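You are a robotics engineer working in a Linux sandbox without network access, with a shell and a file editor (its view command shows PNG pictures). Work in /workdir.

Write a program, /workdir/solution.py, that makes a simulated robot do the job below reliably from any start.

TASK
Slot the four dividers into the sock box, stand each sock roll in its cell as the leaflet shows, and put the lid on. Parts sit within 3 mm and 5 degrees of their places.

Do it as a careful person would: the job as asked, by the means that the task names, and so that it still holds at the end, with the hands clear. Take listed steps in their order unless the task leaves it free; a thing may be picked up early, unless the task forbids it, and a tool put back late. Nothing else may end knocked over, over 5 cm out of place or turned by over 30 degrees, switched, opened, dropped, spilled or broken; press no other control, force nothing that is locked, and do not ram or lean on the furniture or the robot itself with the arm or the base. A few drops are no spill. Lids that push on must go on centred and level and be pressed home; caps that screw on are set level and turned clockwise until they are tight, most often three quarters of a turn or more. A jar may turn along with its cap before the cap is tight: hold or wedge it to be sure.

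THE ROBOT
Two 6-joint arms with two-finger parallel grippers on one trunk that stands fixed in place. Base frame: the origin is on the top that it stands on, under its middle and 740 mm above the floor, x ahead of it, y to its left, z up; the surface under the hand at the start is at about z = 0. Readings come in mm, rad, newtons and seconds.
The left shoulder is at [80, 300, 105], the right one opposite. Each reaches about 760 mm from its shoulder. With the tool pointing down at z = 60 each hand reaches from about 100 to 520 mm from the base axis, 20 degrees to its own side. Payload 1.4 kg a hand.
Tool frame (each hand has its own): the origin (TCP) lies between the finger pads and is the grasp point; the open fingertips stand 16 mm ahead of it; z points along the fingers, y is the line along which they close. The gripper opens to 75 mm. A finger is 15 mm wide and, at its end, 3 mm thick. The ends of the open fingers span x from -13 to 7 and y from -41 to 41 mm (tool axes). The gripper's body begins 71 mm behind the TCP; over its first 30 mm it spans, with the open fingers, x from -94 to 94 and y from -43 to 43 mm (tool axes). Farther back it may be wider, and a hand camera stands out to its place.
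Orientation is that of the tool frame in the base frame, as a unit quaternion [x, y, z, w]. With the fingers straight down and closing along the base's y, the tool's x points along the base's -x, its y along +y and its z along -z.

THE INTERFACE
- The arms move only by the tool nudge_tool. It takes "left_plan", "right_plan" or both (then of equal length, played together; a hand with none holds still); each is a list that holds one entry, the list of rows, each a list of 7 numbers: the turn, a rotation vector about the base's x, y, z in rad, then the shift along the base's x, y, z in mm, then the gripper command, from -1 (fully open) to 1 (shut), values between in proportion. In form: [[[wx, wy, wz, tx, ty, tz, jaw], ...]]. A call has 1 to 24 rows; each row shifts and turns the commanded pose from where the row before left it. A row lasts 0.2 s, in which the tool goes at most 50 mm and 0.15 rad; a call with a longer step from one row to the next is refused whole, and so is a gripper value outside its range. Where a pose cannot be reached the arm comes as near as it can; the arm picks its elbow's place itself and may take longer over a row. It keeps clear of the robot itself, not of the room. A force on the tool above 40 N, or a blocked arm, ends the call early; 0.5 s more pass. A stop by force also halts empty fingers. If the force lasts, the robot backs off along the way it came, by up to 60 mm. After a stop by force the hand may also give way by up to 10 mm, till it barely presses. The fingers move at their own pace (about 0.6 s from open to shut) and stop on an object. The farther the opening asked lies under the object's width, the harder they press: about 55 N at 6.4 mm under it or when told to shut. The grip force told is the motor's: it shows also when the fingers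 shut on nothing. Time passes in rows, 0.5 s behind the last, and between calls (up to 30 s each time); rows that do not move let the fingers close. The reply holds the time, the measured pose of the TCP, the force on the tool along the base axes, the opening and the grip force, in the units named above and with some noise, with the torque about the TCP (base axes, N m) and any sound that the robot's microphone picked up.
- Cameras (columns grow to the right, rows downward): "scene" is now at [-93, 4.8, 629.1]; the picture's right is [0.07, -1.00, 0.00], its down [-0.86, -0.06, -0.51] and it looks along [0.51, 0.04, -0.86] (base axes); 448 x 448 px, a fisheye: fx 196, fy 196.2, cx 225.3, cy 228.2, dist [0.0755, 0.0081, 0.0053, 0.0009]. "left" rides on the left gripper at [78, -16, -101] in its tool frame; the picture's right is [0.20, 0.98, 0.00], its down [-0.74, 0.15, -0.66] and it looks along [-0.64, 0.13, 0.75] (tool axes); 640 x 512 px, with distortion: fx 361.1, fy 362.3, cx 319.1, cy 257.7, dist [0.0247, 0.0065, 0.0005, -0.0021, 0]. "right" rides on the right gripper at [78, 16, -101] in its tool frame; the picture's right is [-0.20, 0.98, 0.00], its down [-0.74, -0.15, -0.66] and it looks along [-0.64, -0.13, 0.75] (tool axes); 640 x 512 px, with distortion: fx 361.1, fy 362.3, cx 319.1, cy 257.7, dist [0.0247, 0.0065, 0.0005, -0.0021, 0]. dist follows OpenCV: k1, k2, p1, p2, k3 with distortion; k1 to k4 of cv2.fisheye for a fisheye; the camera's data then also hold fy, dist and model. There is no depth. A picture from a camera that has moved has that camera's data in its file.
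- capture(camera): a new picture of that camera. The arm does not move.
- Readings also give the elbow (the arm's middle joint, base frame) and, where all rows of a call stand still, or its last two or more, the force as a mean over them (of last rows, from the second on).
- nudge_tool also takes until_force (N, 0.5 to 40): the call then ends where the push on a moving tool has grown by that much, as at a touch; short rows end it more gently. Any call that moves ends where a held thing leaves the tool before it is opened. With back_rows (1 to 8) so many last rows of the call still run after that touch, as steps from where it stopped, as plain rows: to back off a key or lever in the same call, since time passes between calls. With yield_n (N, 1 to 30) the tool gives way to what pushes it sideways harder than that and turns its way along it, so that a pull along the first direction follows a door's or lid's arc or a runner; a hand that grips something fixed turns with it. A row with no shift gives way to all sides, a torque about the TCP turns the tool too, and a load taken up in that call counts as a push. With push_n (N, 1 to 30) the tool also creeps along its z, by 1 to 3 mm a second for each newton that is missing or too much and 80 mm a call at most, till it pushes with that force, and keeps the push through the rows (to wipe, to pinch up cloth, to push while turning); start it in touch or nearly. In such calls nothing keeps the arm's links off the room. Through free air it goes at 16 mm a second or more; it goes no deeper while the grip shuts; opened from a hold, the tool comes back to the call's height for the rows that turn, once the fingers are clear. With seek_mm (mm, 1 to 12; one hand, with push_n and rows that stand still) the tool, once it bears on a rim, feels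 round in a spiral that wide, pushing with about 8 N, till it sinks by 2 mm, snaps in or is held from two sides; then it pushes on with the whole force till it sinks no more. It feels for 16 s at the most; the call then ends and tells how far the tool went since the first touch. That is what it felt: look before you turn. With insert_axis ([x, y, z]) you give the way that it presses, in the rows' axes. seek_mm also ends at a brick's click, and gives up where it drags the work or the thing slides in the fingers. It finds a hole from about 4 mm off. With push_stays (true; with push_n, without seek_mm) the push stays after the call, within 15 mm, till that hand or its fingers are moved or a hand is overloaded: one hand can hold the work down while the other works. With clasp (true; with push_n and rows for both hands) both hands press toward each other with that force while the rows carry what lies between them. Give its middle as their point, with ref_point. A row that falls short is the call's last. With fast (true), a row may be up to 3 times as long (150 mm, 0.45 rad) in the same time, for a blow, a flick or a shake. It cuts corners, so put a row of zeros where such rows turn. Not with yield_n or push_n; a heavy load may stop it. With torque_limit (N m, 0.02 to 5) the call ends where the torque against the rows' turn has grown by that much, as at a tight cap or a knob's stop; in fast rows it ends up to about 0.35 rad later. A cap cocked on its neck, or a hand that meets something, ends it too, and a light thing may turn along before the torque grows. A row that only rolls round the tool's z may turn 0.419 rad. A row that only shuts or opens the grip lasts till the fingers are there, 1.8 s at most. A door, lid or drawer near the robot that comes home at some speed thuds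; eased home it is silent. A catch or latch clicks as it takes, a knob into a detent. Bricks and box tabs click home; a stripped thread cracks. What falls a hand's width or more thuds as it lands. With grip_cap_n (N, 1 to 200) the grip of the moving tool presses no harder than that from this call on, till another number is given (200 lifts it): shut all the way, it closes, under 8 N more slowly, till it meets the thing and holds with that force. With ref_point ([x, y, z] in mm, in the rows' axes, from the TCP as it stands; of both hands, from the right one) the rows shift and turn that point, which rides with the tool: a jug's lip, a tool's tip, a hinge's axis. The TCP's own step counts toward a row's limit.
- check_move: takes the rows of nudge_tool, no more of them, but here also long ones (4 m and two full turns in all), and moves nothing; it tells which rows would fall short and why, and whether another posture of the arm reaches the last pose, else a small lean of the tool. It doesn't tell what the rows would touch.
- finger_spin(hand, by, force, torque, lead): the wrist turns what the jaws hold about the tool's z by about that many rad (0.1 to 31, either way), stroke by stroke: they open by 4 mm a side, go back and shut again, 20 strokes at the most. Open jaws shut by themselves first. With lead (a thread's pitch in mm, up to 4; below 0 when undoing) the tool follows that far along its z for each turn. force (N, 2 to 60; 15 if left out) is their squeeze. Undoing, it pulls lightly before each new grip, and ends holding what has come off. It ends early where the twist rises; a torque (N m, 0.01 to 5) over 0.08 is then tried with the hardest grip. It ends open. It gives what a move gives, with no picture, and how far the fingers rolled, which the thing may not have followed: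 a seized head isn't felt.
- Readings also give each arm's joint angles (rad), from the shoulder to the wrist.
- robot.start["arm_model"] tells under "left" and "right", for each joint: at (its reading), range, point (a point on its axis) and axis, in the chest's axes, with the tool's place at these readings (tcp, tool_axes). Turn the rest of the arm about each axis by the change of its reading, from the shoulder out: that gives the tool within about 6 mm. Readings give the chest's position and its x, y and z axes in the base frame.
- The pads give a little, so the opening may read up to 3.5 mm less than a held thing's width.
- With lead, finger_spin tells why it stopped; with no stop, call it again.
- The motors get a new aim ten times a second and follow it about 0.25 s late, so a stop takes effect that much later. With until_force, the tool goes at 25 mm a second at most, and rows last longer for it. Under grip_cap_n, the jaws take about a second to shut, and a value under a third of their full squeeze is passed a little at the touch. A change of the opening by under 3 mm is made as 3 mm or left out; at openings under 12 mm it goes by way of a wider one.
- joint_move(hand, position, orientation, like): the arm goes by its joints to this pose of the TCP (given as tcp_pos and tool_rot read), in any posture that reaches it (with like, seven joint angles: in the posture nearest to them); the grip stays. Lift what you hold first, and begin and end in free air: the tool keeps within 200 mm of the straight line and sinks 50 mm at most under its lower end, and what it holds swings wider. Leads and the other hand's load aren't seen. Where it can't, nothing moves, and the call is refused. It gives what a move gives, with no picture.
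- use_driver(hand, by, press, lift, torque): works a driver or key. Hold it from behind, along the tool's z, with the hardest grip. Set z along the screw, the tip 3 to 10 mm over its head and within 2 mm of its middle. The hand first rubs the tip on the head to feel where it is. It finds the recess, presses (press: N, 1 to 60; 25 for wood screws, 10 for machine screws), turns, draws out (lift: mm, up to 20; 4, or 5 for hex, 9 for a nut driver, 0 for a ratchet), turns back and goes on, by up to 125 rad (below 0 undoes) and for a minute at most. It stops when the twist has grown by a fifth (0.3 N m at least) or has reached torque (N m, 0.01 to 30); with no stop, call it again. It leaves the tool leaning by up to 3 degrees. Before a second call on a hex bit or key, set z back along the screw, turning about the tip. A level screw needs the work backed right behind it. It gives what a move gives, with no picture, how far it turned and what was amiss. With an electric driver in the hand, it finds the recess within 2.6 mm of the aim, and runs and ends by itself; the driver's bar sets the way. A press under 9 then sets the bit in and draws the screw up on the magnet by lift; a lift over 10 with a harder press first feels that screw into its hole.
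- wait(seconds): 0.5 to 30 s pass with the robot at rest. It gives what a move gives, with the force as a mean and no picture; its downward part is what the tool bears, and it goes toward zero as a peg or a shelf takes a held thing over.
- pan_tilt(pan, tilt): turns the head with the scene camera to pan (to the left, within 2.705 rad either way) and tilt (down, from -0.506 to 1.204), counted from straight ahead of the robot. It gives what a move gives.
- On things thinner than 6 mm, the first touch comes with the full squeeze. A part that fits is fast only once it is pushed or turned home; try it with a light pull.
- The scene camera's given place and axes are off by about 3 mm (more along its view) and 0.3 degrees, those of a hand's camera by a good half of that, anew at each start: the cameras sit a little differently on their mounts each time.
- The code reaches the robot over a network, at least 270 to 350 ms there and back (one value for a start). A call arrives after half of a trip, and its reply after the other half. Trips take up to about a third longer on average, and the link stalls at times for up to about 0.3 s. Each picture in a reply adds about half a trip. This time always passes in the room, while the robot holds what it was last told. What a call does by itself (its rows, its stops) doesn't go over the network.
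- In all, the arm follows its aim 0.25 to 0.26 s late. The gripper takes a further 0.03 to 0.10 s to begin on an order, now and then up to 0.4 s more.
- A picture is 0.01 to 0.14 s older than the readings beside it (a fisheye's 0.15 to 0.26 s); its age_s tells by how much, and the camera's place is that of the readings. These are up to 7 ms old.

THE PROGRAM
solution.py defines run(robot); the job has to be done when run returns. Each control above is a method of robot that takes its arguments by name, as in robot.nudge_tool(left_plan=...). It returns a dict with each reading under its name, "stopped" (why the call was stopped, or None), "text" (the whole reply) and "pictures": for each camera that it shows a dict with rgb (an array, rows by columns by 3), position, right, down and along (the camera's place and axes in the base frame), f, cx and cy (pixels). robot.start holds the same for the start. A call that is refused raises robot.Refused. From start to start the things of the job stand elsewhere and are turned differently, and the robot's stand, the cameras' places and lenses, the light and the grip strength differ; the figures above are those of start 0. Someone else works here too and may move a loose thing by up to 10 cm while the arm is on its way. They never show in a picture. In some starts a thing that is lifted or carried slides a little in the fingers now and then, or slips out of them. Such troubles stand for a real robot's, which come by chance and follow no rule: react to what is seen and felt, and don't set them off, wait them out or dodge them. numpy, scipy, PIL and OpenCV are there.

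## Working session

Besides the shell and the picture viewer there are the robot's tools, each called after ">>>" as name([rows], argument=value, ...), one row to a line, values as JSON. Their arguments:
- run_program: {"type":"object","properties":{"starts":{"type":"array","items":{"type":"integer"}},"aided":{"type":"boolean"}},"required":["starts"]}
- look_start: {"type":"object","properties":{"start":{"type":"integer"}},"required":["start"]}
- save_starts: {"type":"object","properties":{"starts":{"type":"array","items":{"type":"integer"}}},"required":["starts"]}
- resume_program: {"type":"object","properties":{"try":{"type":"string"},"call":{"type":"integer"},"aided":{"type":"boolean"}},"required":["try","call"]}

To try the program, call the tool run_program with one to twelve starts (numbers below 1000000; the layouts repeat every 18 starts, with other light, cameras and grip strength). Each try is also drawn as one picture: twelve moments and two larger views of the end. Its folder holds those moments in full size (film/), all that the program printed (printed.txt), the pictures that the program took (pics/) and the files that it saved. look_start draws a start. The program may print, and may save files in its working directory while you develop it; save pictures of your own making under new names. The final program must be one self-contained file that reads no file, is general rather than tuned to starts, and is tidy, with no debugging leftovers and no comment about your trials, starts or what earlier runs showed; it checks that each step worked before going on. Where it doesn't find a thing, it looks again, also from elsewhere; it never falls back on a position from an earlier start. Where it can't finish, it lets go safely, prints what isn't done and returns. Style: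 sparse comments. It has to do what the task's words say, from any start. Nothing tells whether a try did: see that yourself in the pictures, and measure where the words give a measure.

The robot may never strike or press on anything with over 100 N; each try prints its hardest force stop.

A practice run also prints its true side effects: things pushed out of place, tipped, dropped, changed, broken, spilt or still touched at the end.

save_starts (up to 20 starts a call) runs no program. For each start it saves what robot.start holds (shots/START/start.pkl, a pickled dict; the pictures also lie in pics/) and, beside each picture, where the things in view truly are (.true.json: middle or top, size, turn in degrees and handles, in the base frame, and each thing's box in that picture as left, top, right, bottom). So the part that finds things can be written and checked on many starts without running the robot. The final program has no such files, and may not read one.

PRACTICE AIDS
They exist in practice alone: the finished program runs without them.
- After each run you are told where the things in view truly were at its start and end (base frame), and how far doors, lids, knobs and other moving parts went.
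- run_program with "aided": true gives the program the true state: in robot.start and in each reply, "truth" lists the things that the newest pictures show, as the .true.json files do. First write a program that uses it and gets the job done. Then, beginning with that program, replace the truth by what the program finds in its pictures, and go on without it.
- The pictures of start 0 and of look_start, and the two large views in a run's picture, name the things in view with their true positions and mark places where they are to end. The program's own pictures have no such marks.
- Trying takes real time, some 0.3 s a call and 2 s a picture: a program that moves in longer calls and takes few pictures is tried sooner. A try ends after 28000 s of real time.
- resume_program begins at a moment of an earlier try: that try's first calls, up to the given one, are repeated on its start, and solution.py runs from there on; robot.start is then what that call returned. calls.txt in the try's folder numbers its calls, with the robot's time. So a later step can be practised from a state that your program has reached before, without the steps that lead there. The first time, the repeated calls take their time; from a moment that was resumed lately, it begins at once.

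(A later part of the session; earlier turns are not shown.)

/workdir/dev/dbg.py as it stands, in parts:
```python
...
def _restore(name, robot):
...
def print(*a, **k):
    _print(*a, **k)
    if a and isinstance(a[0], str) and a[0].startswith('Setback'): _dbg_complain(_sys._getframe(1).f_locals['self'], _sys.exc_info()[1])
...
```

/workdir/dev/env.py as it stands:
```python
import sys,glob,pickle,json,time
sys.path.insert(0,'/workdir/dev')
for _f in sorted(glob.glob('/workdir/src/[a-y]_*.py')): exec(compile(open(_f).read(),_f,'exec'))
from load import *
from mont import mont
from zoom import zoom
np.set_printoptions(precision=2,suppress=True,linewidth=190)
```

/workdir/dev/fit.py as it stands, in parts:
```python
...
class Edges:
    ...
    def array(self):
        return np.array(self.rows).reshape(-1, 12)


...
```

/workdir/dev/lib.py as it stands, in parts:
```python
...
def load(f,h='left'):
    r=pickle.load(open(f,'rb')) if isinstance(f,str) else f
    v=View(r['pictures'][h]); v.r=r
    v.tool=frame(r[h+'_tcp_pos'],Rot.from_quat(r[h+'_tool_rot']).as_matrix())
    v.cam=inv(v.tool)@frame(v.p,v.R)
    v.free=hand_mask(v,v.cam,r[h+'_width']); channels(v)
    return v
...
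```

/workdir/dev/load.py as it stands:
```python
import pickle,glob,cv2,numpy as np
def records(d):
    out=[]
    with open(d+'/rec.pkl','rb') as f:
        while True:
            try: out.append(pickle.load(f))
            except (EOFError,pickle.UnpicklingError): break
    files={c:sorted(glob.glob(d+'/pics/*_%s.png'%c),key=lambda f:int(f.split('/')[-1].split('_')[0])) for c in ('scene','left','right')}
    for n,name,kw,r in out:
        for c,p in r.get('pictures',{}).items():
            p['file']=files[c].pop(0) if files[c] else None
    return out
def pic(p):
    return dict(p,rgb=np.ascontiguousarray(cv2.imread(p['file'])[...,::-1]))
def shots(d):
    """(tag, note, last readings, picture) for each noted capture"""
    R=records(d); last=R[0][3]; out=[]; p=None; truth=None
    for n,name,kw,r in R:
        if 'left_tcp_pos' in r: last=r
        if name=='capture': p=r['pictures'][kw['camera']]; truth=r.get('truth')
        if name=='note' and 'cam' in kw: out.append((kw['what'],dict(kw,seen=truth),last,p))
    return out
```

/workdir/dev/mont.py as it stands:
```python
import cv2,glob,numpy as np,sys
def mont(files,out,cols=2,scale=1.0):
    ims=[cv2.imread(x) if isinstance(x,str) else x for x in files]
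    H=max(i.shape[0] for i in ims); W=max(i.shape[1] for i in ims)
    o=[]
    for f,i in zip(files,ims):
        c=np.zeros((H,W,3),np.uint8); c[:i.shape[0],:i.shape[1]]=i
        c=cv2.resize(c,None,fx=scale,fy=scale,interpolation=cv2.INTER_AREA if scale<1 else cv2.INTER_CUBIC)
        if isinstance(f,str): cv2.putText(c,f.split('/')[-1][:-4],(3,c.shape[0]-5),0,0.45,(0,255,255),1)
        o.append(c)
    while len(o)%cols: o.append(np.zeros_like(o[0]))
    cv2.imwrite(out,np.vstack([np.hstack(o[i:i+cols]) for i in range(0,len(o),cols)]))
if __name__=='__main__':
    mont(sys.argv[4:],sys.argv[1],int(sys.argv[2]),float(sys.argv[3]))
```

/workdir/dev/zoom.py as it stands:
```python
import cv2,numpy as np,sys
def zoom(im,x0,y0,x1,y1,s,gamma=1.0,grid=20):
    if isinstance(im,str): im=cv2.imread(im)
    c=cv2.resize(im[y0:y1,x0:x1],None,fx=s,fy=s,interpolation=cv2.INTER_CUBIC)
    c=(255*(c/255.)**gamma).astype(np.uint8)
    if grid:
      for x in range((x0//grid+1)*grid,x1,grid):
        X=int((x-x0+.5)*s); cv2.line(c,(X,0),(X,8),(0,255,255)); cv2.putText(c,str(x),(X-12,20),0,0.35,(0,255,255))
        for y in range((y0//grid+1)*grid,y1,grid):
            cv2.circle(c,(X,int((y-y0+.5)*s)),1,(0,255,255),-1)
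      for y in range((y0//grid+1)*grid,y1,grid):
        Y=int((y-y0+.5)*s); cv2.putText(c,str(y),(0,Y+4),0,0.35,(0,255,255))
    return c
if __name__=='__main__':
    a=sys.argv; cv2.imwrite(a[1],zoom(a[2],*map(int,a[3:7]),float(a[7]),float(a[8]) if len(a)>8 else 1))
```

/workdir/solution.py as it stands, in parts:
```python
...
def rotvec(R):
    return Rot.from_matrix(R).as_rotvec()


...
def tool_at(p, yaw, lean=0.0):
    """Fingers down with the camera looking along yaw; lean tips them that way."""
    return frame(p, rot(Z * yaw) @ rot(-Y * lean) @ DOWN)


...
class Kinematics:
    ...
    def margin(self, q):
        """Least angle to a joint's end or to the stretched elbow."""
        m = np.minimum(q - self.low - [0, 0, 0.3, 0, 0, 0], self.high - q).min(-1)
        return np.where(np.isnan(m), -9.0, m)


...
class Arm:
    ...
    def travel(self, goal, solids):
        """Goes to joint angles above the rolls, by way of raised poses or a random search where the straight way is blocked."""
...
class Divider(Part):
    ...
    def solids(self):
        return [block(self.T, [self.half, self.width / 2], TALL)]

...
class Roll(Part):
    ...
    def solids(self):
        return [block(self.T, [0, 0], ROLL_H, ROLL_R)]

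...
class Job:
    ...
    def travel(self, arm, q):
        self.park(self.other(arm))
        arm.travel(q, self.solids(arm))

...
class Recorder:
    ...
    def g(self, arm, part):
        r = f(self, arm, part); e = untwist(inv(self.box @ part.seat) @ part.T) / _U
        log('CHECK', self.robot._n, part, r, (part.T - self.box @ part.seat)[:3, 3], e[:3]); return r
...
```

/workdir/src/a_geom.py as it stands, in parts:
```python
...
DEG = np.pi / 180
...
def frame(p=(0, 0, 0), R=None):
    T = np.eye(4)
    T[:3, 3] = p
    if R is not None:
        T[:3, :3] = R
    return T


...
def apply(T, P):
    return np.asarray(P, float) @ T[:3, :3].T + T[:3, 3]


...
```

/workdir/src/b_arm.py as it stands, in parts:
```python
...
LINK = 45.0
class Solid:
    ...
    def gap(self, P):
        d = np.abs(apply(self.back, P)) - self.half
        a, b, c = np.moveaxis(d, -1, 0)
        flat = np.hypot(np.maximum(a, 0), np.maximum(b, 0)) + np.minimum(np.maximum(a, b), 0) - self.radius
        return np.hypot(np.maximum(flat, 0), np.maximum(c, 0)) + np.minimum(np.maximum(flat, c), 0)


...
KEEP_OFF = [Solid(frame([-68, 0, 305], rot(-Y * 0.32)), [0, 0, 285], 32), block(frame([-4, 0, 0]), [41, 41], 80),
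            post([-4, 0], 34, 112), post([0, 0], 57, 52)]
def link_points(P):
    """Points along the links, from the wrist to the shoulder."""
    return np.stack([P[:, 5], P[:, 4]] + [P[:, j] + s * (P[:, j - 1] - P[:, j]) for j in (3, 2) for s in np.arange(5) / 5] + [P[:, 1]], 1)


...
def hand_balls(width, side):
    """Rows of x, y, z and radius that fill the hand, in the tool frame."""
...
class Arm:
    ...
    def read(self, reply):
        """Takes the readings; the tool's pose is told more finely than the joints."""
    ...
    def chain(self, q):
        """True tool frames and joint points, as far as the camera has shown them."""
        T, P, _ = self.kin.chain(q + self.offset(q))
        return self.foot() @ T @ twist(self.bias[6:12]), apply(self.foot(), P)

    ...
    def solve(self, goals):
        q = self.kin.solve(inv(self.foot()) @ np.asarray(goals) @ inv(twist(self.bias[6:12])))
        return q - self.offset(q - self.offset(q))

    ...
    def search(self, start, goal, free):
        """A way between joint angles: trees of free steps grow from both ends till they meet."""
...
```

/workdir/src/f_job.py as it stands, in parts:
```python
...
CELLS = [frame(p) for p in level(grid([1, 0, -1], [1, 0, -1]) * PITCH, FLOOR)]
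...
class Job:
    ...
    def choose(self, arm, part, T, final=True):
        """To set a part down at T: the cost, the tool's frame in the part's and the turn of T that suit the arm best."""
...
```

```bash
cd /workdir; ls runs/060_start214/pics | tail -24; python3 - <<'EOF'
import json,glob,pickle
for f in sorted(glob.glob('/workdir/runs/060_start214/pics/*.json'))[-16:]:
    d=json.load(open(f)); print(f.split('/')[-1], [round(x) for x in d['position']], [round(x,2) for x in d['along']])
f=open('/workdir/runs/061_start214/rec.pkl','rb')
while True:
    try: n,name,kw,r=pickle.load(f)
    except EOFError: break
    if 'out of reach' in r.get('text',''): print(n,name,r['text'][:900],'\n')
EOF
sed -n 436,520p runs/061_start214/log.txt | grep -v "choose left" | cut -c1-220
```

```text
266_right.json
266_right.png
268_right.json
268_right.png
271_right.json
271_right.png
277_left.json
277_left.png
279_left.json
279_left.png
289_left.json
289_left.png
302_left.json
302_left.png
322_left.json
322_left.png
329_right.json
329_right.png
337_scene.json
337_scene.png
352_scene.json
352_scene.png
356_scene.json
356_scene.png
253_left.json [126, -30, 234] [0.4, -0.78, -0.49]
255_left.json [390, 160, 229] [0.86, -0.09, -0.49]
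258_left.json [9, 296, 238] [0.1, -0.77, -0.63]
264_right.json [166, -44, 278] [0.63, 0.62, -0.48]
266_right.json [340, -102, 258] [-0.13, 0.92, -0.36]
268_right.json [62, 106, 240] [0.94, 0.06, -0.32]
271_right.json [-25, -228, 222] [-0.3, 0.85, -0.43]
277_left.json [170, 257, 151] [-0.34, -0.89, -0.29]
279_left.json [132, 242, 150] [-0.09, -0.96, -0.28]
289_left.json [344, 204, 186] [0.96, -0.08, -0.27]
302_left.json [300, 201, 258] [0.77, -0.04, -0.64]
322_left.json [299, 200, 258] [0.77, -0.04, -0.64]
329_right.json [-44, -70, 219] [-0.55, 0.19, -0.81]
337_scene.json [-93, 21, 632] [0.52, 0.16, -0.84]
352_scene.json [-98, 43, 639] [0.51, 0.35, -0.78]
356_scene.json [-97, 0, 625] [0.45, -0.0, -0.89]
613 nudge_tool t: 1216.7
left_tcp_pos: [-187.2, 653.4, 230.8]
left_tool_rot: [0.833, -0.435, -0.304, -0.16]
left_wrist_force: [0.2, -0.3, -1.1]
left_wrist_torque: [-0.09, -0.08, 0.07]
left_width: 74.8
left_grip_force: 0.0
left_joint angles: [-2.182, 0.19, 0.0, 1.306, 0.944, 1.567, -0.002]
left_elbow: [20.2, 357.0, 364.1]
right_tcp_pos: [-6.6, 188.3, 69.0]
right_tool_rot: [-0.694, 0.7, 0.128, 0.114]
right_wrist_force: [-1.7, 11.8, 2.4]
right_wrist_torque: [-0.11, 0.03, 0.07]
right_width: 62.0
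right_grip_force: 0.1
right_joint angles: [1.703, 0.754, 0.0, 1.007, 1.037, 1.597, 0.136]
right_elbow: [33.9, -101.2, 297.1]
right hand out of reach, approached as far as the arm can: row 3 (row 3: the arm would meet the robot's body; short by 4.0 mm and 0.0 rad)
right joints allow a turn about the tool's z of: [1.92, -2.269]
chest position: [0.0, 0.0, 105.0]
chest axes: [[1.0, 0.0, 0.0], [0.0, 1.0, 0.0], [0.0, 0.0 

629 nudge_tool t: 1277.3
left_tcp_pos: [-187.4, 654.0, 230.7]
left_tool_rot: [0.832, -0.435, -0.305, -0.16]
left_wrist_force: [0.2, -0.4, -0.1]
left_wrist_torque: [-0.07, -0.04, 0.07]
left_width: 74.8
left_grip_force: 0.0
left_joint angles: [-2.182, 0.19, 0.0, 1.306, 0.942, 1.566, -0.003]
left_elbow: [20.2, 357.0, 364.1]
right_tcp_pos: [-7.3, 187.2, 69.7]
right_tool_rot: [-0.688, 0.694, 0.159, 0.144]
right_wrist_force: [-0.9, 4.7, 1.4]
right_wrist_torque: [-0.07, -0.03, 0.09]
right_width: 62.0
right_grip_force: 0.2
right_joint angles: [1.709, 0.648, 0.0, 1.201, 0.864, 1.609, 0.138]
right_elbow: [34.9, -123.0, 316.2]
right hand out of reach, approached as far as the arm can: row 4 (row 4: the arm would meet the robot's body; short by 5.0 mm and 0.0 rad)
right joints allow a turn about the tool's z of: [1.92, -1.92]
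chest position: [0.0, 0.0, 105.0]
chest axes: [[1.0, 0.0, 0.0], [0.0, 1.0, 0.0], [0.0, 0. 

     choose right yellow roll [ 22.5 170.7   0. ] cost 24 [-0.  -3.2 53.3] (yaw 90 lean 15) (yaw 90 lean 15) t 0.5
     choose right yellow roll [ 22.5 170.7   0. ] cost 24 [-0.  -3.2 53.3] (yaw 90 lean 15) (yaw 75 lean 15) t 0.4
     choose right yellow roll [ 22.5 170.7   0. ] cost 24 [-0.  -3.2 53.3] (yaw 90 lean 15) (yaw 75 lean 15) t 0.6
     choose right yellow roll [ 22.5 170.7   0. ] cost 24 [-0.  -3.2 53.3] (yaw 90 lean 15) (yaw 75 lean 15) t 0.5
     choose right yellow roll [ 22.5 170.7   0. ] cost 24 [-0.  -3.2 53.3] (yaw 90 lean 15) (yaw 75 lean 15) t 0.5
     choose right yellow roll [ 22.5 170.7   0. ] cost 24 [-0.  -3.2 53.3] (yaw 90 lean 15) (yaw 90 lean 15) t 0.5
     choose right yellow roll [ 22.5 170.7   0. ] cost 24 [-0.  -3.2 53.3] (yaw 90 lean 15) (yaw 75 lean 15) t 0.4
SEARCH take:1338/relay:1454/take:1343 right [-2.2  0.2  1.3  1.   1.6  0. ] [1.7 0.7 0.9 1.2 1.6 0.1] vias 4 cpu 3.1
609 right take:1338/relay:1454/take:1344 box -- hits   0 share 0.00 strain  0.0 moved [-0.  0.  0.] tcp [ 21.6 156.  115.2] w 75.0 rolls 2
     glide 612 take:1338/relay:1454/take:1347/grasp:1360 z 83.3 left [ 0.   0.1  0.1  1.  -0.2  0.5] F [0.  3.9 2.8]
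     settle take:1338/relay:1454/take:1347/grasp:1360 calls 0 from [ 0.   0.1  0.1  1.  -0.2  0.5] to [ 0.   0.1  0.1  1.  -0.2  0.5] F [0.  3.9 2.8]
TROUBLE 613 Trouble('right arm stopped: out of reach') attempt:1839/assemble:1799/take:1338/relay:1454/take:1347/grasp:1360/approach:1356/follow:372/send:349
SEARCH  right [1.7 0.8 0.7 1.3 1.6 0.1] [-2.2  0.2  1.3  0.9  1.6  0. ] vias 3 cpu 4.5
     choose right yellow roll [ 17.6 174.5   0. ] cost 33 [-0.  -3.6 53. ] (yaw 90 lean 20) (yaw 90 lean 20) t 0.6
     choose right yellow roll [ 17.6 174.5   0. ] cost 38 [-1.4 -2.5 53.6] (yaw 60 lean 10) (yaw 75 lean 10) t 0.4
     choose right yellow roll [ 17.6 174.5   0. ] cost 36 [-0.  -3.6 53. ] (yaw 90 lean 20) (yaw 75 lean 20) t 0.6
     choose right yellow roll [ 17.6 174.5   0. ] cost 31 [-0.  -3.6 53. ] (yaw 90 lean 20) (yaw 75 lean 20) t 0.6
     choose right yellow roll [ 17.6 174.5   0. ] cost 34 [-0.  -3.6 53. ] (yaw 90 lean 20) (yaw 75 lean 20) t 0.6
     choose right yellow roll [ 17.6 174.5   0. ] cost 32 [-0.  -3.6 53. ] (yaw 90 lean 20) (yaw 90 lean 20) t 0.5
     choose right yellow roll [ 17.6 174.5   0. ] cost 33 [-0.  -3.6 53. ] (yaw 90 lean 20) (yaw 75 lean 20) t 0.5
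SEARCH take:1338/relay:1454/take:1343 right [-2.2  0.2  1.3  0.9  1.6 -0. ] [1.7 0.8 0.8 1.1 1.6 0.1] vias 3 cpu 4.9
625 right take:1338/relay:1454/take:1344 box -- hits   0 share 0.00 strain  0.0 moved [-0.  0.  0.] tcp [ 17.3 184.9 114.1] w 75.0 rolls 2
     glide 628 take:1338/relay:1454/take:1347/grasp:1360 z 83.0 left [-0.  -0.2  0.2 -0.5  0.1 -1.2] F [-0.3 10.7  2.9]
     settle take:1338/relay:1454/take:1347/grasp:1360 calls 0 from [-0.  -0.2  0.2 -0.5  0.1 -1.2] to [-0.  -0.2  0.2 -0.5  0.1 -1.2] F [-0.3 10.7  2.9]
TROUBLE 629 Trouble('right arm stopped: out of reach') attempt:1839/assemble:1799/take:1338/relay:1454/take:1347/grasp:1360/approach:1356/follow:372/send:349
SEARCH  right [1.7 0.7 1.  1.1 1.6 0.1] [-2.2  0.2  1.3  0.9  1.6  0. ] vias 4 cpu 4.5
     choose right yellow roll [ 17.4 174.6   0. ] cost 45 [-2.  -2.  53.6] (yaw 45 lean 10) (yaw 90 lean 10) t 0.5
     choose right yellow roll [ 17.4 174.6   0. ] cost 37 [-2.  -2.  53.6] (yaw 45 lean 10) (yaw 75 lean 10) t 0.6
     choose right yellow roll [ 17.4 174.6   0. ] cost 42 [-0.9 -3.5 53. ] (yaw 75 lean 20) (yaw 75 lean 20) t 0.5
     choose right yellow roll [ 17.4 174.6   0. ] cost 39 [-1.4 -2.5 53.6] (yaw 60 lean 10) (yaw 75 lean 10) t 0.5
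     choose right yellow roll [ 17.4 174.6   0. ] cost 46 [-0.7 -2.7 53.6] (yaw 75 lean 10) (yaw 75 lean 10) t 0.5
     choose right yellow roll [ 17.4 174.6   0. ] cost 43 [-2.  -2.  53.6] (yaw 45 lean 10) (yaw 90 lean 10) t 0.5
     choose right yellow roll [ 17.4 174.6   0. ] cost 41 [-1.4 -2.5 53.6] (yaw 60 lean 10) (yaw 75 lean 10) t 0.6
SEARCH take:1338/relay:1454/take:1343 right [-2.2  0.2  1.3  0.9  1.6  0. ] [1.7 0.8 0.8 1.3 1.7 0.7] vias 3 cpu 3.5
641 right take:1338/relay:1454/take:1344 box -- hits  18 share 0.86 strain  1.1 moved [-0.  0.  0.] tcp [ 10.8 154.7 113.6] w 75.0 rolls 2
     glide 644 take:1338/relay:1454/take:1347/grasp:1360 z 83.6 left [ 0.   0.2  0.  -0.5 -0.7 -0.4] F [  1.6 -12.1  -3.5]
     settle take:1338/relay:1454/take:1347/grasp:1360 calls 0 from [ 0.   0.2  0.  -0.5 -0.7 -0.4] to [ 0.   0.2  0.  -0.5 -0.7 -0.4] F [  1.6 -12.1  -3.5]
     settle take:1338/relay:1454/take:1347/grasp:1360 calls 5 from [-0.4 -0.4  0.1 -2.   0.2 -1.4] to [-0.1  0.   0.1 -0.2 -0.2 -0.6] F [-1.6 12.4  2.8]
655 right take:1338/relay:1454/carry:1424 box ok hits 147 share 0.96 strain  1.5 moved [ 0.7 -1.  -0.9] tcp [143.5 -22.4 148.2] w 46.2 rolls 2
     glide 657 take:1338/relay:1454/carry:1427 z 55.7 left [ 0.   0.2 -0.2 -0.6 -0.1 -0.2] F [1.4 5.7 0.8]
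     glide 658 take:1338/relay:1454/carry:1427 z 53.2 left [ 0.  -0.3 -0.2 -1.7  0.8 -0.7] F [-1.5 -3.4  5.9]
     glide 659 take:1338/relay:1454/carry:1427 z 50.7 left [-0.  -0.4 -0.1 -1.5  0.5  1.3] F [-1.6 -2.3 14.2]
     glide 660 take:1338/relay:1454/carry:1427 z 48.7 left [-0.1 -0.2  0.  -1.4  0.2  3.2] F [ 0.   1.8 19.7]
     sink take:1338/relay:1454/carry:1427 left -1.6 F [ 0.   1.8 19.7]
     settle take:1338/relay:1454/carry:1428 calls 2 from [-0.1 -0.2  0.  -2.2  0.1 -1.1] to [ 0.  -0.2  0.2  0.4 -0.5 -0.2] F [-0.9 -2.6 -1.6]
SEARCH take:1337 right [1.3 0.1 1.8 1.  1.6 0. ] [-2.2  0.2  1.3  0.9  1.6  0. ] vias 4 cpu 2.2
670 left  take:1344                      box -- hits   0 share 0.00 strain  0.0 moved [-0.3 -0.3 -0.3] tcp [135.2  11.4 113.9] w 74.8 rolls 2
     glide 673 take:1347/grasp:1360 z 83.6 left [ 0.1 -0.1  0.1  0.1  0.  -1.6] F [-0.7  2.3  0.1]
```

```bash
cd /workdir; ls runs/061_start214/ | head -40; grep -n CHECKPOINT runs/061_start214/log.txt | head -8; sed -n 1,24p dev/dbg.py; ls dev | head -200 | tr '\n' ' '; grep -ln "KEEP_OFF\|robot's body\|check_move" dev/*.py | tr '\n' ' '
```

```text
calls.txt
cp_015.pkl
cp_071.pkl
cp_156.pkl
cp_197.pkl
cp_245.pkl
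cp_310.pkl
cp_379.pkl
cp_426.pkl
cp_449.pkl
cp_499.pkl
cp_556.pkl
cp_603.pkl
cp_692.pkl
cp_716.pkl
cp_718.pkl
cp_720.pkl
cp_722.pkl
cp_724.pkl
cp_726.pkl
cp_728.pkl
cp_730.pkl
cp_732.pkl
cp_734.pkl
cp_823.pkl
dbg
film
film.png
log.txt
pics
printed.txt
rec.pkl
solution.py
7:CHECKPOINT call 15 step 0 cpu 4
67:CHECKPOINT call 71 step 1 cpu 9
137:CHECKPOINT call 156 step 2 cpu 21
184:CHECKPOINT call 197 step 3 cpu 23
230:CHECKPOINT call 245 step 4 cpu 25
264:CHECKPOINT call 310 step 5 cpu 31
317:CHECKPOINT call 379 step 6 cpu 52
342:CHECKPOINT call 426 step 7 cpu 54


import sys as _sys, copy as _copy, traceback as _tb
np.set_printoptions(precision=1, suppress=True, linewidth=220)
_os.makedirs('dbg', exist_ok=True)
_LOG = open('log.txt', 'w')
def log(*a):
    print(*a, file=_LOG); _LOG.flush()
def _where(k=2):
    f, out = _sys._getframe(k), []
    while f is not None:
        if f.f_code.co_name in ('slot', 'slotted', 'stands', 'cover', 'covers', 'take', 'calibrate', 'read_leaflet', 'find_dividers', 'find_rolls', 'carry', 'drag', 'pick_lid', 'recover', 'lift', 'grasp', 'relay', 'withdraw', 'rescue', 'trace', 'landings', 'take_lying', 'hand_over', 'retake', 'press'): out.append('%s:%d' % (f.f_code.co_name, f.f_lineno))
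        f = f.f_back
    return '/'.join(out[::-1])
def _dump(job, name, light=False, **extra):
    def plain(o, drop=()): return {k: v for k, v in o.__dict__.items() if k not in ('robot', 'edges', 'kin', 'held', 'arms', 'parts', 'left', 'right', 'fixtures', 'fix', 'stand') + drop}
    S = dict(job=plain(job, ('top', 'hints', 'unseen') if light else ()), things=[(type(t).__name__, plain(t)) for t in job.parts], fixtures=[s.__dict__ for s in job.fixtures],
             arms=[(plain(a, ('reply',) if light else ()), a.kin.__dict__, job.parts.index(a.held) if a.held in job.parts else None) for a in job.arms], **extra)
    try: _pickle.dump(S, open(name, 'wb'))
    except Exception as e: log('DUMP FAILED', e)
def _restore(name, robot):
    S = _pickle.load(open(name, 'rb'))
    def make(c, d):
        o = c.__new__(c); o.__dict__.update(d); return o
basic.py boxviews.pkl cal.pkl cam.py dbg.py ed.py env.py ex1.py ex2.py ex3.py ex4.py ex5.py fake.py fakeall.sh fakes fd.py fit.py kin.py lib.py load.py mkprobe.py mkprobe2.py mont.py new.py off.py opt.txt p5.py p6.py patches.pkl plot.py poses.pkl probe_in.pkl r1.py r_probe.py reach.py rec.py replay.py spiral.npy t1.py t10.py t100.py t101.py t102.py t103.py t104.py t105.py t106.py t107.py t108.py t109.py t11.py t110.py t111.py t112.py t113.py t114.py t115.py t116.py t117.py t118.py t119.py t12.py t120.py t121.py t122.py t123.py t124.py t125.py t126.py t127.py t13.py t130.py t131.py t132.py t14.py t14b.py t14c.py t15.py t16.py t17.py t18.py t18r.py t19.py t2.py t20.py t21.py t22.py t23.py t24.py t25.py t26.py t27.py t3.py t30.py t31.py t32.py t33.py t34.py t35.py t36.py t37.py t38.py t39.py t4.py t40.py t41.py t42.py t5.py t50.py t51.py t52.py t53.py t54.py t55.py t56.py t57.py t6.py t60.py t61.py t62.py t63.py t64.py t65.py t66.py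 t67.py t68.py t7.py t70.py t71.py t72.py t73.py t74.py t75.py t76.py t77.py t78.py t79.py t8.py t80.py t81.py t82.py t83.py t9.py t90.py t91.py t92.py t93.py t94.py t95.py t96.py t97.py t98.py t99.py x1.py x2.py x3.py zoom.py dev/p5.py dev/r_probe.py 
```

View /workdir/runs/060_start214/pics/329_right.png

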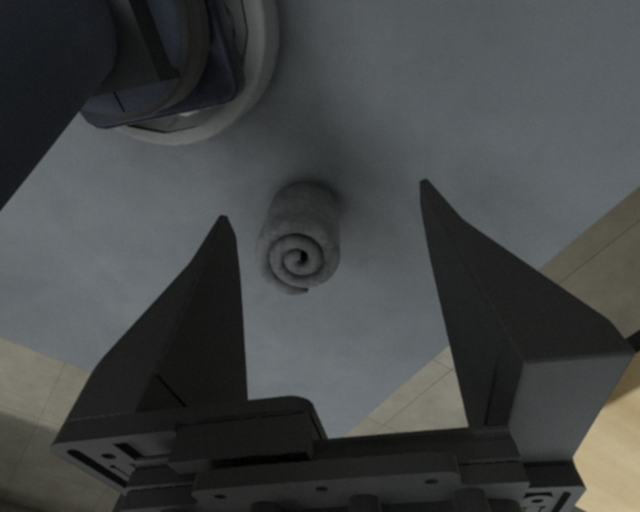

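```bash
cd /workdir; cat dev/r_probe.py; echo ------; cat dev/mkprobe2.py; echo ------; cat dev/p5.py; echo -----; cat dev/off.py; ls -la dev/probe_in.pkl; ls runs/*/probe* 2>/dev/null
```

```text
def run(robot):
    job = Job(robot)
    job.right.travel(np.r_[-125 * DEG, job.right.raised[2][1:]], MAST)
    job.right.travel(np.r_[-125 * DEG, job.right.raised[4][1:]], MAST)
    arm, out, t0 = job.left, [], _time.time()
    for name, path in _pickle.load(open('/workdir/dev/probe_in.pkl', 'rb')):
        if _time.time() - t0 > 600: break
        Ts = arm.kin.chain(np.r_[[arm.q], path])[0]
        rows = [[*rotvec(B[:3, :3] @ A[:3, :3].T).tolist(), *(B - A)[:3, 3].tolist(), -1.0] for A, B in zip(Ts, Ts[1:])]
        try: r = robot.check_move(left_plan=[rows])['text']
        except Exception as e: r = 'ERR ' + str(e)
        out.append((name, path, r))
    _pickle.dump((out, job.right.q), open('probe.pkl', 'wb'))
    print(len(out), out[0][2][:600])
------
import pickle,sys,numpy as np,glob,time
exec(''.join(open(f).read() for f in sorted(glob.glob('/workdir/src/[a-y]_*.py'))))
class R: start=pickle.load(open('/workdir/shots/0/start.pkl','rb'))
job=Job(R); arm=job.left
rng=np.random.default_rng(1); out=[]
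for k in range(1500):
    b=rng.uniform(-1.2,1.2); z=rng.uniform(30,220); yaw=b+rng.uniform(-1.9,1.9); lean=max(0,rng.uniform(-25,35))*DEG
    Ts=[tool_at(arm.kin.base+[r*np.cos(b),r*np.sin(b),z],yaw,lean) for r in np.linspace(250,70,20)]
    q=arm.kin.solve(Ts); m=arm.kin.margin(q)>0.02
    n=len(q) if m.all() else np.argmin(m)
    if n<12 or arm.gaps(q[:n],[])[-1,0]>30: continue
    out.append(('own',np.r_[np.linspace(arm.q,q[0],5)[1:],q[:n]]))
    if len(out)>=300: break
pickle.dump(out,open('/workdir/dev/probe_in.pkl','wb')); print(len(out),k)
------
def run(robot):
    import pickle, re
    job = Job(robot); rng = np.random.default_rng(1); out = []
    for a in job.arms: job.park(a)
    for arm, count in ((job.left, 900), (job.right, 200)):
        kin = arm.kin
        arm.opening = 62.0
        arm.travel(np.r_[1.0 * arm.side if arm is job.left else 1.4, arm.raised[4][1:]], job.solids(arm))
        T0 = arm.told
        def gap(q):
            T, P, _ = kin.chain(q); balls = hand_balls(62, arm.side)
            hand = np.einsum('nij,kj->nki', T[:, :3, :3], balls[:, :3]) + T[:, None, :3, 3]; links = link_points(P)
            own = (np.linalg.norm(hand[:, :, None] - links[:, None, -5:], axis=3).min(2) - LINK - balls[:, 3]).min(1)
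            g = [own] + [(s.gap(hand) - balls[:, 3]).min(1) for s in arm.stand + job.other(arm).stand] + [np.minimum((s.gap(hand) - balls[:, 3]).min(1), s.gap(links).min(1) - LINK) for s in MAST]
            return np.min(g, 0)
        done = 0
        while done < count:
            mode = rng.choice(4, p=[0.5, 0.15, 0.25, 0.1] if arm is job.left else [0.7, 0.3, 0, 0])
            c = [np.array([-40, 0, 0]), np.zeros(3), kin.base, job.other(arm).kin.base + [0, 50 * arm.side, 0]][mode]
            ang = rng.uniform(0, 2 * np.pi); d = np.array([np.cos(ang), np.sin(ang), 0])
            z = rng.uniform(30, 260) if mode == 0 else rng.uniform(25, 130) if mode == 2 else rng.uniform(25, 90)
            R = tool_at([0, 0, 0], rng.uniform(-np.pi, np.pi), rng.uniform(0, 50) * DEG)[:3, :3]
            if mode in (1, 3) and rng.random() < 0.5: z = 20; c = c + d * rng.uniform(0, 90); d = Z
            Ts = np.array([frame(c + Z * z + d * r, R) for r in np.arange(260, 0, -3.0)])
            q = kin.solve(Ts); g = gap(np.nan_to_num(q)); ok = kin.margin(q) > 0.08
            k = np.argmax((g < 45) & ok)
            if k == 0 or k + 19 > len(q) or not ok[k:k + 19].all() or g[k] < 38 or g[k + 18] > 15: continue
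            vias = None
            for up in (0, 60, 120):
                for mid in ([], [np.r_[q[k][0], arm.raised[2][1:5], q[k][5]]], [np.r_[q[k][0], arm.raised[0][1:5], q[k][5]]]):
                    top = kin.solve([shifted(Ts[k], Z * up)])[0]
                    if kin.margin(top) < 0.05: continue
                    way = [arm.q] + mid + ([top] if up else []) + [q[k]]
                    P = [kin.pose(w) for w in way]
                    line = [frame(a[:3, 3] + s * (b - a)[:3, 3], rot(s * rotvec(b[:3, :3] @ a[:3, :3].T)) @ a[:3, :3]) for a, b in zip(P, P[1:]) for s in np.linspace(0, 1, 12)]
                    qq = kin.solve(line)
                    if vias is None and kin.margin(qq).min() > 0.02 and gap(qq).min() > 34 and np.abs(np.diff(qq, axis=0)).max() < 0.8: vias = P[1:]
            if vias is None: continue
            rows, at = [], T0
            for T in vias + list(Ts[k + 1:k + 19]):
                rows.append([*rotvec(T[:3, :3] @ at[:3, :3].T).tolist(), *(T - at)[:3, 3].tolist(), 1 - 62 / 37.5]); at = T
            try: text = robot.check_move(**{arm.name + '_plan': [rows]})['text']
            except robot.Refused as e: text = 'REFUSED ' + str(e)
            out.append((arm.name, mode, len(vias), q[k:k + 19], text)); done += 1
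            if done < 4: print(len(vias), text[:900])
        job.park(arm)
    pickle.dump(out, open('probe.pkl', 'wb'))
-----
"""Offline access to the looks of a run."""
exec(open('/workdir/dev/env.py').read())
import os
_src=open('/workdir/dev/dbg.py').read(); _pickle=pickle
exec(_src[_src.index('def _restore'):_src.index('_views = []')])
class Rb:
    def __init__(s,p): s.p=p
    def capture(s,camera): return dict(pictures={camera:pic(s.p)})
def looks(d,match='',only=None):
    R={n:r for n,name,kw,r in records(d) if name=='capture'}
    cp=sorted(glob.glob(d+'/cp_*.pkl'))
    full=pickle.load(open(cp[0],'rb'))['job'] if cp else {}
    for f in sorted(glob.glob(d+'/dbg/[0-9]*.pkl'),key=lambda f:int(os.path.basename(f)[:-4])):
        n=int(os.path.basename(f)[:-4]); S=pickle.load(open(f,'rb'))
        if match in S['tag'] and n in R and (only is None or n in only):
            p=R[n]['pictures'][S['hand']]
            job,S=_restore(f,Rb(p))
            for k in ('top','hints','unseen'):
                if k in full: setattr(job,k,full[k].copy())
            job.truth=R[n].get('truth'); job.file=p['file']
            yield n,S['tag'],job,[a for a in job.arms if a.name==S['hand']][0]
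def marks(v,fits,box=None,k=3,gamma=0.8):
    im=(255*(np.clip(v.rgb[...,::-1],0,255)/255)**gamma).astype(np.uint8).copy()
    x0,y0,x1,y1=box or (0,0,640,512); im=cv2.resize(im[y0:y1,x0:x1],None,fx=k,fy=k,interpolation=cv2.INTER_CUBIC)
    for f in fits:
        if hasattr(f,'uv'):
            for u,hh,vv in zip(f.uv,f.hit,f.free):
                cv2.circle(im,tuple(int(x) for x in ((u-[x0,y0]+.5)*k-.5).round()),1,((255,255,0) if hh else (0,0,255)) if vv else (255,0,0),-1)
    return im
-rw-r--r-- 1 agent agent 342927 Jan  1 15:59 dev/probe_in.pkl
runs/024_start36/probe.pkl
runs/026_start36/probe.pkl
runs/032_start0/probe.pkl
```

```bash
cd /workdir; cat dev/env.py; cat > dev/t140.py <<'EOF'
exec(open('/workdir/dev/off.py').read())
np.set_printoptions(precision=2, suppress=True, linewidth=200)
job,S=_restore('/workdir/runs/061_start214/cp_310.pkl',None)
job.park=lambda a:None
L,R=job.arms
park=lambda a: np.r_[-125*DEG,a.raised[4][1:]]
grey=[p for p in job.parts if p.name=='grey'][0]
T=job.box@CELLS[1]
def yl(T): return '(yaw %.0f lean %.0f)' % (np.arctan2(-T[0, 1], T[1, 1]) / DEG, np.arccos(np.clip(-T[2, 2], -1, 1)) / DEG)
for p in ([-113,-41],[-61,-71],[-100,0],[-130,10],[-90,-60]):
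    grey.T=frame([*p,0])
    for arm,end,final in ((L,T,True),(R,frame([120,-64,0]),False),(L,frame([120,-64,0]),False)):
        L.q,R.q=park(L),park(R)
        c,G,E=job.choose(arm,grey,end,final)
        if G is None: print(p,arm.name,final,'none'); continue
        q=arm.solve([grey.T@G]); 
        Tt,P,_=arm.kin.chain(q); balls=hand_balls(62,arm.side); hand=apply(Tt[0],balls[:,:3]); links=link_points(P)[0]
        print(p,arm.name,final,'cost %.0f'%c,yl(grey.T@G),q[0],'keep hand',np.array([(s.gap(hand)-balls[:,3]).min() for s in KEEP_OFF]),'links',np.array([(s.gap(links)-LINK).min() for s in KEEP_OFF]))
EOF
python3 dev/t140.py; python3 - <<'EOF'
import pickle,collections,re
for r in ('024_start36','026_start36','032_start0'):
    o=pickle.load(open(f'/workdir/runs/{r}/probe.pkl','rb')); o=o[0] if isinstance(o,tuple) else o
    print(r,len(o)); c=collections.Counter()
    for x in o:
        for m in set(re.findall(r'would meet ([a-z\' ]+)',x[-1])): c[m]+=1
    print(c); print([x[-1] for x in o if 'body' in x[-1]][:1])
EOF
```

```text
import sys,glob,pickle,json,time
sys.path.insert(0,'/workdir/dev')
for _f in sorted(glob.glob('/workdir/src/[a-y]_*.py')): exec(compile(open(_f).read(),_f,'exec'))
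from load import *
from mont import mont
from zoom import zoom
np.set_printoptions(precision=2,suppress=True,linewidth=190)
[-113, -41] left True cost 56 (yaw -45 lean 40) [2.25 0.35 1.71 0.97 2.29 1.46] keep hand [11.21 36.4  36.88 29.57] links [ 11.46 108.03  92.86 121.99]
[-113, -41] right False cost 20 (yaw 165 lean 0) [ 2.24  0.3   1.75  1.08  1.57 -0.64] keep hand [26.   48.54 46.59 38.62] links [  9.09 108.28  95.94 123.88]
[-113, -41] left False cost 41 (yaw -45 lean 45) [2.29 0.36 1.73 0.96 2.38 1.5 ] keep hand [15.53 38.24 40.61 29.63] links [ 23.69 110.05  96.95 122.55]
[-61, -71] left True none
[-61, -71] right False cost 19 (yaw -165 lean 0) [ 2.21  0.03  2.07  1.03  1.57 -1.19] keep hand [16.05 15.05 28.24 13.15] links [ 12.89  83.02  75.03 108.98]
[-61, -71] left False none
[-100, 0] left True cost 70 (yaw -30 lean 40) [2.3  0.35 1.72 1.22 2.28 1.85] keep hand [11.22 29.96 41.21 22.09] links [ 24.28 105.05  91.93 121.2 ]
[-100, 0] right False cost 53 (yaw 45 lean 50) [2.37 0.27 1.91 0.97 2.44 1.6 ] keep hand [20.7  25.61 34.74 15.63] links [ 52.66  98.34  94.39 115.47]
[-100, 0] left False cost 45 (yaw -45 lean 50) [2.38 0.26 1.91 0.98 2.48 1.63] keep hand [21.13 24.98 33.71 14.64] links [ 54.71 101.78  97.39 119.6 ]
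[-130, 10] left True cost 36 (yaw -90 lean 30) [2.24 0.04 2.08 0.59 1.91 0.64] keep hand [15.94 31.81 34.57 35.42] links [ 21.56  96.21  82.94 117.77]
[-130, 10] right False cost 28 (yaw -135 lean 5) [ 2.28  0.34  1.72  1.07  1.66 -1.65] keep hand [11.31 49.86 48.71 42.59] links [ 18.14 116.11 105.64 129.24]
[-130, 10] left False cost 29 (yaw -90 lean 30) [2.24 0.04 2.08 0.59 1.91 0.64] keep hand [15.94 31.81 34.57 35.42] links [ 21.56  96.21  82.94 117.77]
[-90, -60] left True none
[-90, -60] right False cost 19 (yaw 180 lean 0) [ 2.25  0.16  1.92  1.05  1.57 -0.9 ] keep hand [22.91 35.25 39.99 27.48] links [ 10.51  94.75  86.42 116.87]
[-90, -60] left False cost 53 (yaw -30 lean 50) [2.24 0.53 1.51 1.25 2.46 1.81] keep hand [13.21 21.17 35.2  19.56] links [  9.9  104.7   93.05 117.37]
024_start36 380
Counter({"the robot's body": 304, 'the other arm': 23})
["left hand would fall short: row 17, 18, 19, 20, 21, 22, 23, 24 (row 17: the arm would meet the robot's body; short by 5.0 mm and 0.017 rad; no clear posture reaches the last pose from here)"]
026_start36 300
Counter({"the robot's body": 229})
["left hand would fall short: row 21, 22, 23 (row 21: the arm would meet the robot's body; short by 12.0 mm and 0.0 rad; no clear posture reaches the last pose from here)"]
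032_start0 1100
Counter({"the robot's body": 736})
["left hand would fall short: row 10, 11, 12, 13, 14, 15, 16, 17, 18, 19, 20 (row 10: the arm would meet the robot's body; short by 4.0 mm and 0.0 rad; no clear posture reaches the last pose from here)"]
```

```bash
cd /workdir; cat > dev/p6.py <<'EOF'
def run(robot):
    import pickle
    job = Job(robot); rng = np.random.default_rng(2); out = []
    for a in job.arms: job.park(a)
    for arm in job.arms:
        kin = arm.kin
        arm.opening = 62.0
        for q0, sign in ((1.0, 1), (2.65, -1)):
            arm.travel(np.r_[q0, arm.raised[0][1:]], job.solids(arm))
            T0 = arm.told
            def gaps(q):
                T, P, _ = kin.chain(q); balls = hand_balls(62, arm.side)
                hand = np.einsum('nij,kj->nki', T[:, :3, :3], balls[:, :3]) + T[:, None, :3, 3]; links = link_points(P)
                return np.min([(s.gap(hand) - balls[:, 3]).min(1) for s in KEEP_OFF], 0), np.min([s.gap(links).min(1) - LINK for s in KEEP_OFF], 0)
            done = 0
            while done < 170:
                r, z = rng.uniform(250, 560), rng.choice([rng.uniform(45, 130), rng.uniform(130, 300)], p=[0.65, 0.35])
                q = kin.solve([tool_at(kin.base + [r, 0, z], rng.uniform(-1.7, 1.7), rng.uniform(-5, 50) * DEG)])[0]
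                if kin.margin(q) < 0.06: continue
                Q = np.tile(q, (260, 1)); Q[:, 0] = q0 + sign * np.arange(260) * 0.007
                gh, gl = gaps(Q); g = np.minimum(gh, gl)
                k = np.argmax(g < 38)
                if k == 0 or k + 20 > 260 or g[k:k + 20].min() > 5: continue
                if gl[k + 12] > gh[k + 12] and rng.random() < 0.6: continue
                way = list(np.linspace(arm.q, Q[0], 3)[1:]) + [Q[k // 2]] + list(Q[k:k + 20])
                if np.minimum(*gaps(np.array(way[:3]))).min() < 38: continue
                rows, at = [], T0
                for T in kin.chain(np.array(way))[0]:
                    rows.append([*rotvec(T[:3, :3] @ at[:3, :3].T).tolist(), *(T - at)[:3, 3].tolist(), 1 - 62 / 37.5]); at = T
                try: text = robot.check_move(**{arm.name + '_plan': [rows]})['text']
                except robot.Refused as e: text = 'REFUSED ' + str(e)
                out.append((arm.name, sign, 3, Q[k:k + 20], text)); done += 1
                if done < 2: print(text[:300])
            pickle.dump(out, open('probe.pkl', 'wb'))
        job.park(arm)
EOF
cat src/[a-y]_*.py dev/p6.py > solution.py; python3 -m py_compile solution.py; python3 - <<'EOF'
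exec(open('/workdir/dev/env.py').read())
class R: start=pickle.load(open('/workdir/shots/0/start.pkl','rb'))
job=Job(R)
for a in job.arms: print(a.kin.low,a.kin.high,a.kin.axis[0],a.raised[0])
EOF
```

```text
[-2.58 -1.54  0.03 -1.54  0.03 -2.06] [3.02 2.06 3.05 1.54 3.11 2.06] [ 0.  0. -1.] [ 0.   -0.05  1.58  1.35  1.57  0.  ]
[-2.58 -1.54  0.03 -1.54  0.03 -2.06] [3.02 2.06 3.05 1.54 3.11 2.06] [0. 0. 1.] [-0.   -0.05  1.58  1.35  1.57 -0.  ]
```

>>> run_program(starts=[36], aided=true)

```text
start 36: the program ran to its end; ended at 340 s after 696 calls; force stops 0; side effects: none; picture: runs/062_start36/film.png
truly, at the start (base frame, mm): long divider middle [343.0, 561.0, 24.0], turned -97.0 degrees; short divider middle [194.0, 590.0, 32.0], turned -90.0 degrees; long divider middle [308.0, 587.0, 32.0], turned -90.0 degrees; short divider middle [228.0, 590.0, 32.0], turned -90.0 degrees; black sock roll middle [381.0, -106.0, 32.0], turned 164.0 degrees; grey sock roll middle [108.0, -95.0, 32.0], turned -12.0 degrees; white sock roll middle [511.0, 271.0, 32.0], turned 48.0 degrees; blue sock roll middle [340.0, 82.0, 32.0], turned 107.0 degrees; green sock roll middle [481.0, 101.0, 32.0], turned -173.0 degrees; teal sock roll middle [128.0, 141.0, 32.0], turned 153.0 degrees; red sock roll middle [331.0, -13.0, 32.0], turned 38.0 degrees; yellow sock roll middle [529.0, -90.0, 32.0], turned 135.0 degrees; pink sock roll middle [442.0, -182.0, 32.0], turned -91.0 degrees; sock box lid middle [552.0, 682.0, 18.0], turned -12.0 degrees; sock box middle [325.0, 280.0, 40.0], turned -90.0 degrees; leaflet middle [670.0, 206.0, 133.0], turned -92.0 degrees
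truly, at the end (base frame, mm): long divider middle [343.0, 561.0, 24.0], turned -97.0 degrees; short divider middle [194.0, 590.0, 32.0], turned -90.0 degrees; long divider middle [308.0, 587.0, 32.0], turned -90.0 degrees; short divider middle [228.0, 590.0, 32.0], turned -90.0 degrees; black sock roll middle [381.0, -106.0, 32.0], turned 164.0 degrees; grey sock roll middle [108.0, -95.0, 32.0], turned -12.0 degrees; white sock roll middle [511.0, 271.0, 32.0], turned 48.0 degrees; blue sock roll middle [340.0, 82.0, 32.0], turned 107.0 degrees; green sock roll middle [481.0, 101.0, 32.0], turned -173.0 degrees; teal sock roll middle [128.0, 141.0, 32.0], turned 153.0 degrees; red sock roll middle [331.0, -13.0, 32.0], turned 38.0 degrees; yellow sock roll middle [529.0, -90.0, 32.0], turned 135.0 degrees; pink sock roll middle [442.0, -182.0, 32.0], turned -91.0 degrees; sock box lid middle [552.0, 682.0, 18.0], turned -12.0 degrees
left hand would fall short: row 6, 7, 8, 9, 10, 11, 12, 13, 14, 15, 16, 17, 18, 19, 20, 21, 22, 23 (row 6: the arm would meet the other arm; short by 5.0 mm and 0.017 rad; another posture of the arm reaches the last pose)
every row is in reach
every row is in reach
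every row is in reach
```

```bash
cd /workdir; cat > dev/t141.py <<'EOF'
exec(open('/workdir/dev/env.py').read())
import re,collections
class R: start=pickle.load(open('/workdir/shots/0/start.pkl','rb'))
job=Job(R); A={a.name:a for a in job.arms}
def load(run):
    out=[]
    for name,mode,nv,Q,text in pickle.load(open(f'/workdir/runs/{run}/probe.pkl','rb')):
        m=re.search(r"\(row (\d+): ([^;]*);",text)
        if m and 'body' not in m[2]: out.append((name,mode,Q,-2,m[2])); continue
        out.append((name,mode,Q,int(m[1])-1-nv if m else None,''))
    return out
D=load('062_start36')
print(collections.Counter((n,m,'free' if k is None else 'early' if k<=0 else 'hit',w) for n,m,Q,k,w in D))
def parts(arm,q):
    T,P,_=arm.kin.chain(q); balls=hand_balls(62,arm.side)
    return np.einsum('nij,kj->nki',T[:,:3,:3],balls[:,:3])+T[:,None,:3,3],balls[:,3],link_points(P)
if __name__=='__main__':
    rows=[]
    for n,m,Q,k,w in D:
        if k is None or k<0: continue
        hand,r,links=parts(A[n],Q[k:k+1])
        gh=np.array([s.gap(hand[0])-r for s in KEEP_OFF]); gl=np.array([s.gap(links[0])-LINK for s in KEEP_OFF])
        i,j=np.unravel_index(gl.argmin(),gl.shape)
        rows.append((n=='left',m,gh.min(),gl.min(),j,*links[0,j],k))
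    rows=np.array(rows,float); np.set_printoptions(precision=0)
    for left in (1,0):
        for m in (1,-1):
            s=rows[(rows[:,0]==left)&(rows[:,1]==m)]
            for lab,t in (('link',s[s[:,3]<s[:,2]]),('hand',s[s[:,3]>=s[:,2]])):
                if len(t): print(left,m,lab,len(t),np.percentile(np.minimum(t[:,2],t[:,3]),[0,10,25,50,75,90,100]))
    t=rows[np.argsort(-np.minimum(rows[:,2],rows[:,3]))]
    print(t[:30])
    t=rows[rows[:,3]<rows[:,2]]
    for j in range(13):
        u=t[t[:,4]==j]
        if len(u): print(j,len(u),np.percentile(u[:,3],[0,25,50,75,100]))
EOF
python3 dev/t141.py
```

```text
Counter({('left', 1, 'free', ''): 137, ('right', 1, 'free', ''): 133, ('left', -1, 'free', ''): 100, ('right', -1, 'free', ''): 96, ('right', -1, 'hit', ''): 74, ('left', -1, 'hit', ''): 70, ('right', 1, 'early', ''): 25, ('left', 1, 'early', ''): 23, ('right', 1, 'early', 'the arm would meet the other arm'): 8, ('left', 1, 'early', 'the arm would meet the other arm'): 5, ('left', 1, 'hit', ''): 5, ('right', 1, 'hit', ''): 4})
1 1 link 27 [-4. 34. 36. 37. 37. 38. 38.]
1 1 hand 1 [-0. -0. -0. -0. -0. -0. -0.]
1 -1 link 67 [-7. -2.  2.  4.  6.  8. 25.]
1 -1 hand 3 [-2. -2. -2. -2. -1. -1. -0.]
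0 1 link 26 [ 9. 36. 37. 37. 37. 38. 38.]
0 1 hand 3 [-3. -3. -3. -3. -2. -1. -1.]
0 -1 link 73 [-8. -1.  1.  3.  5.  7. 16.]
0 -1 hand 1 [-6. -6. -6. -6. -6. -6. -6.]
[[  0.   1.  83.  38.   5.  55.  -9. 298.   0.]
 [  0.   1.  55.  38.   5.  55.   1. 300.   0.]
 [  1.   1.  75.  38.   5.  53.   2. 306.   0.]
 [  1.   1. 121.  38.   6.  65.  16. 265.   0.]
 [  0.   1.  58.  38.   6.  72.  -2. 248.   0.]
 [  0.   1. 114.  38.   6.  57. -28. 281.   0.]
 [  0.   1.  85.  38.   5.  57.  20. 287.   0.]
 [  1.   1.  76.  38.   5.  55.   5. 298.   0.]
 [  1.   1.  64.  38.   6.  57.  28. 281.   0.]
 [  0.   1.  60.  37.   5.  55.   0. 298.   0.]
 [  0.   1.  85.  37.   6.  57. -27. 281.   0.]
 [  1.   1.  63.  37.   4.  48. -19. 314.   0.]
 [  0.   1.  87.  37.   5.  55.  -3. 298.   0.]
 [  0.   1.  73.  37.   5.  53. -10. 302.   0.]
 [  0.   1.  73.  37.   4.  50.  30. 301.   0.]
 [  0.   1.  84.  37.   5.  61.  17. 275.   0.]
 [  1.   1.  96.  37.   5.  59. -22. 279.   0.]
 [  0.   1.  53.  37.   5.  57.  13. 290.   0.]
 [  0.   1.  70.  37.   5.  57.  20. 286.   0.]
 [  1.   1.  81.  37.   6.  57.  27. 280.   0.]
 [  1.   1.  68.  37.   5.  57.   1. 291.   0.]
 [  1.   1.  77.  37.   5.  57. -16. 288.   0.]
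 [  0.   1.  63.  37.   4.  59.  13. 282.   0.]
 [  1.   1.  64.  37.   5.  53.  11. 301.   0.]
 [  0.   1.  91.  37.   6.  57. -26. 280.   0.]
 [  1.   1.  96.  37.   5.  55. -13. 295.   0.]
 [  0.   1.  89.  37.   5.  55.  10. 296.   0.]
 [  0.   1. 105.  37.   6.  69.  -4. 253.   0.]
 [  0.   1.  99.  37.   5.  57.   8. 289.   0.]
 [  1.   1. 101.  37.   5.  57. -11. 289.   0.]]
2 13 [-8. -5. -2. -1.  1.]
3 85 [-4.  2.  4.  5. 10.]
4 34 [-4.  2.  4.  7. 37.]
5 44 [-3. 13. 37. 37. 38.]
6 17 [22. 37. 37. 37. 38.]
```

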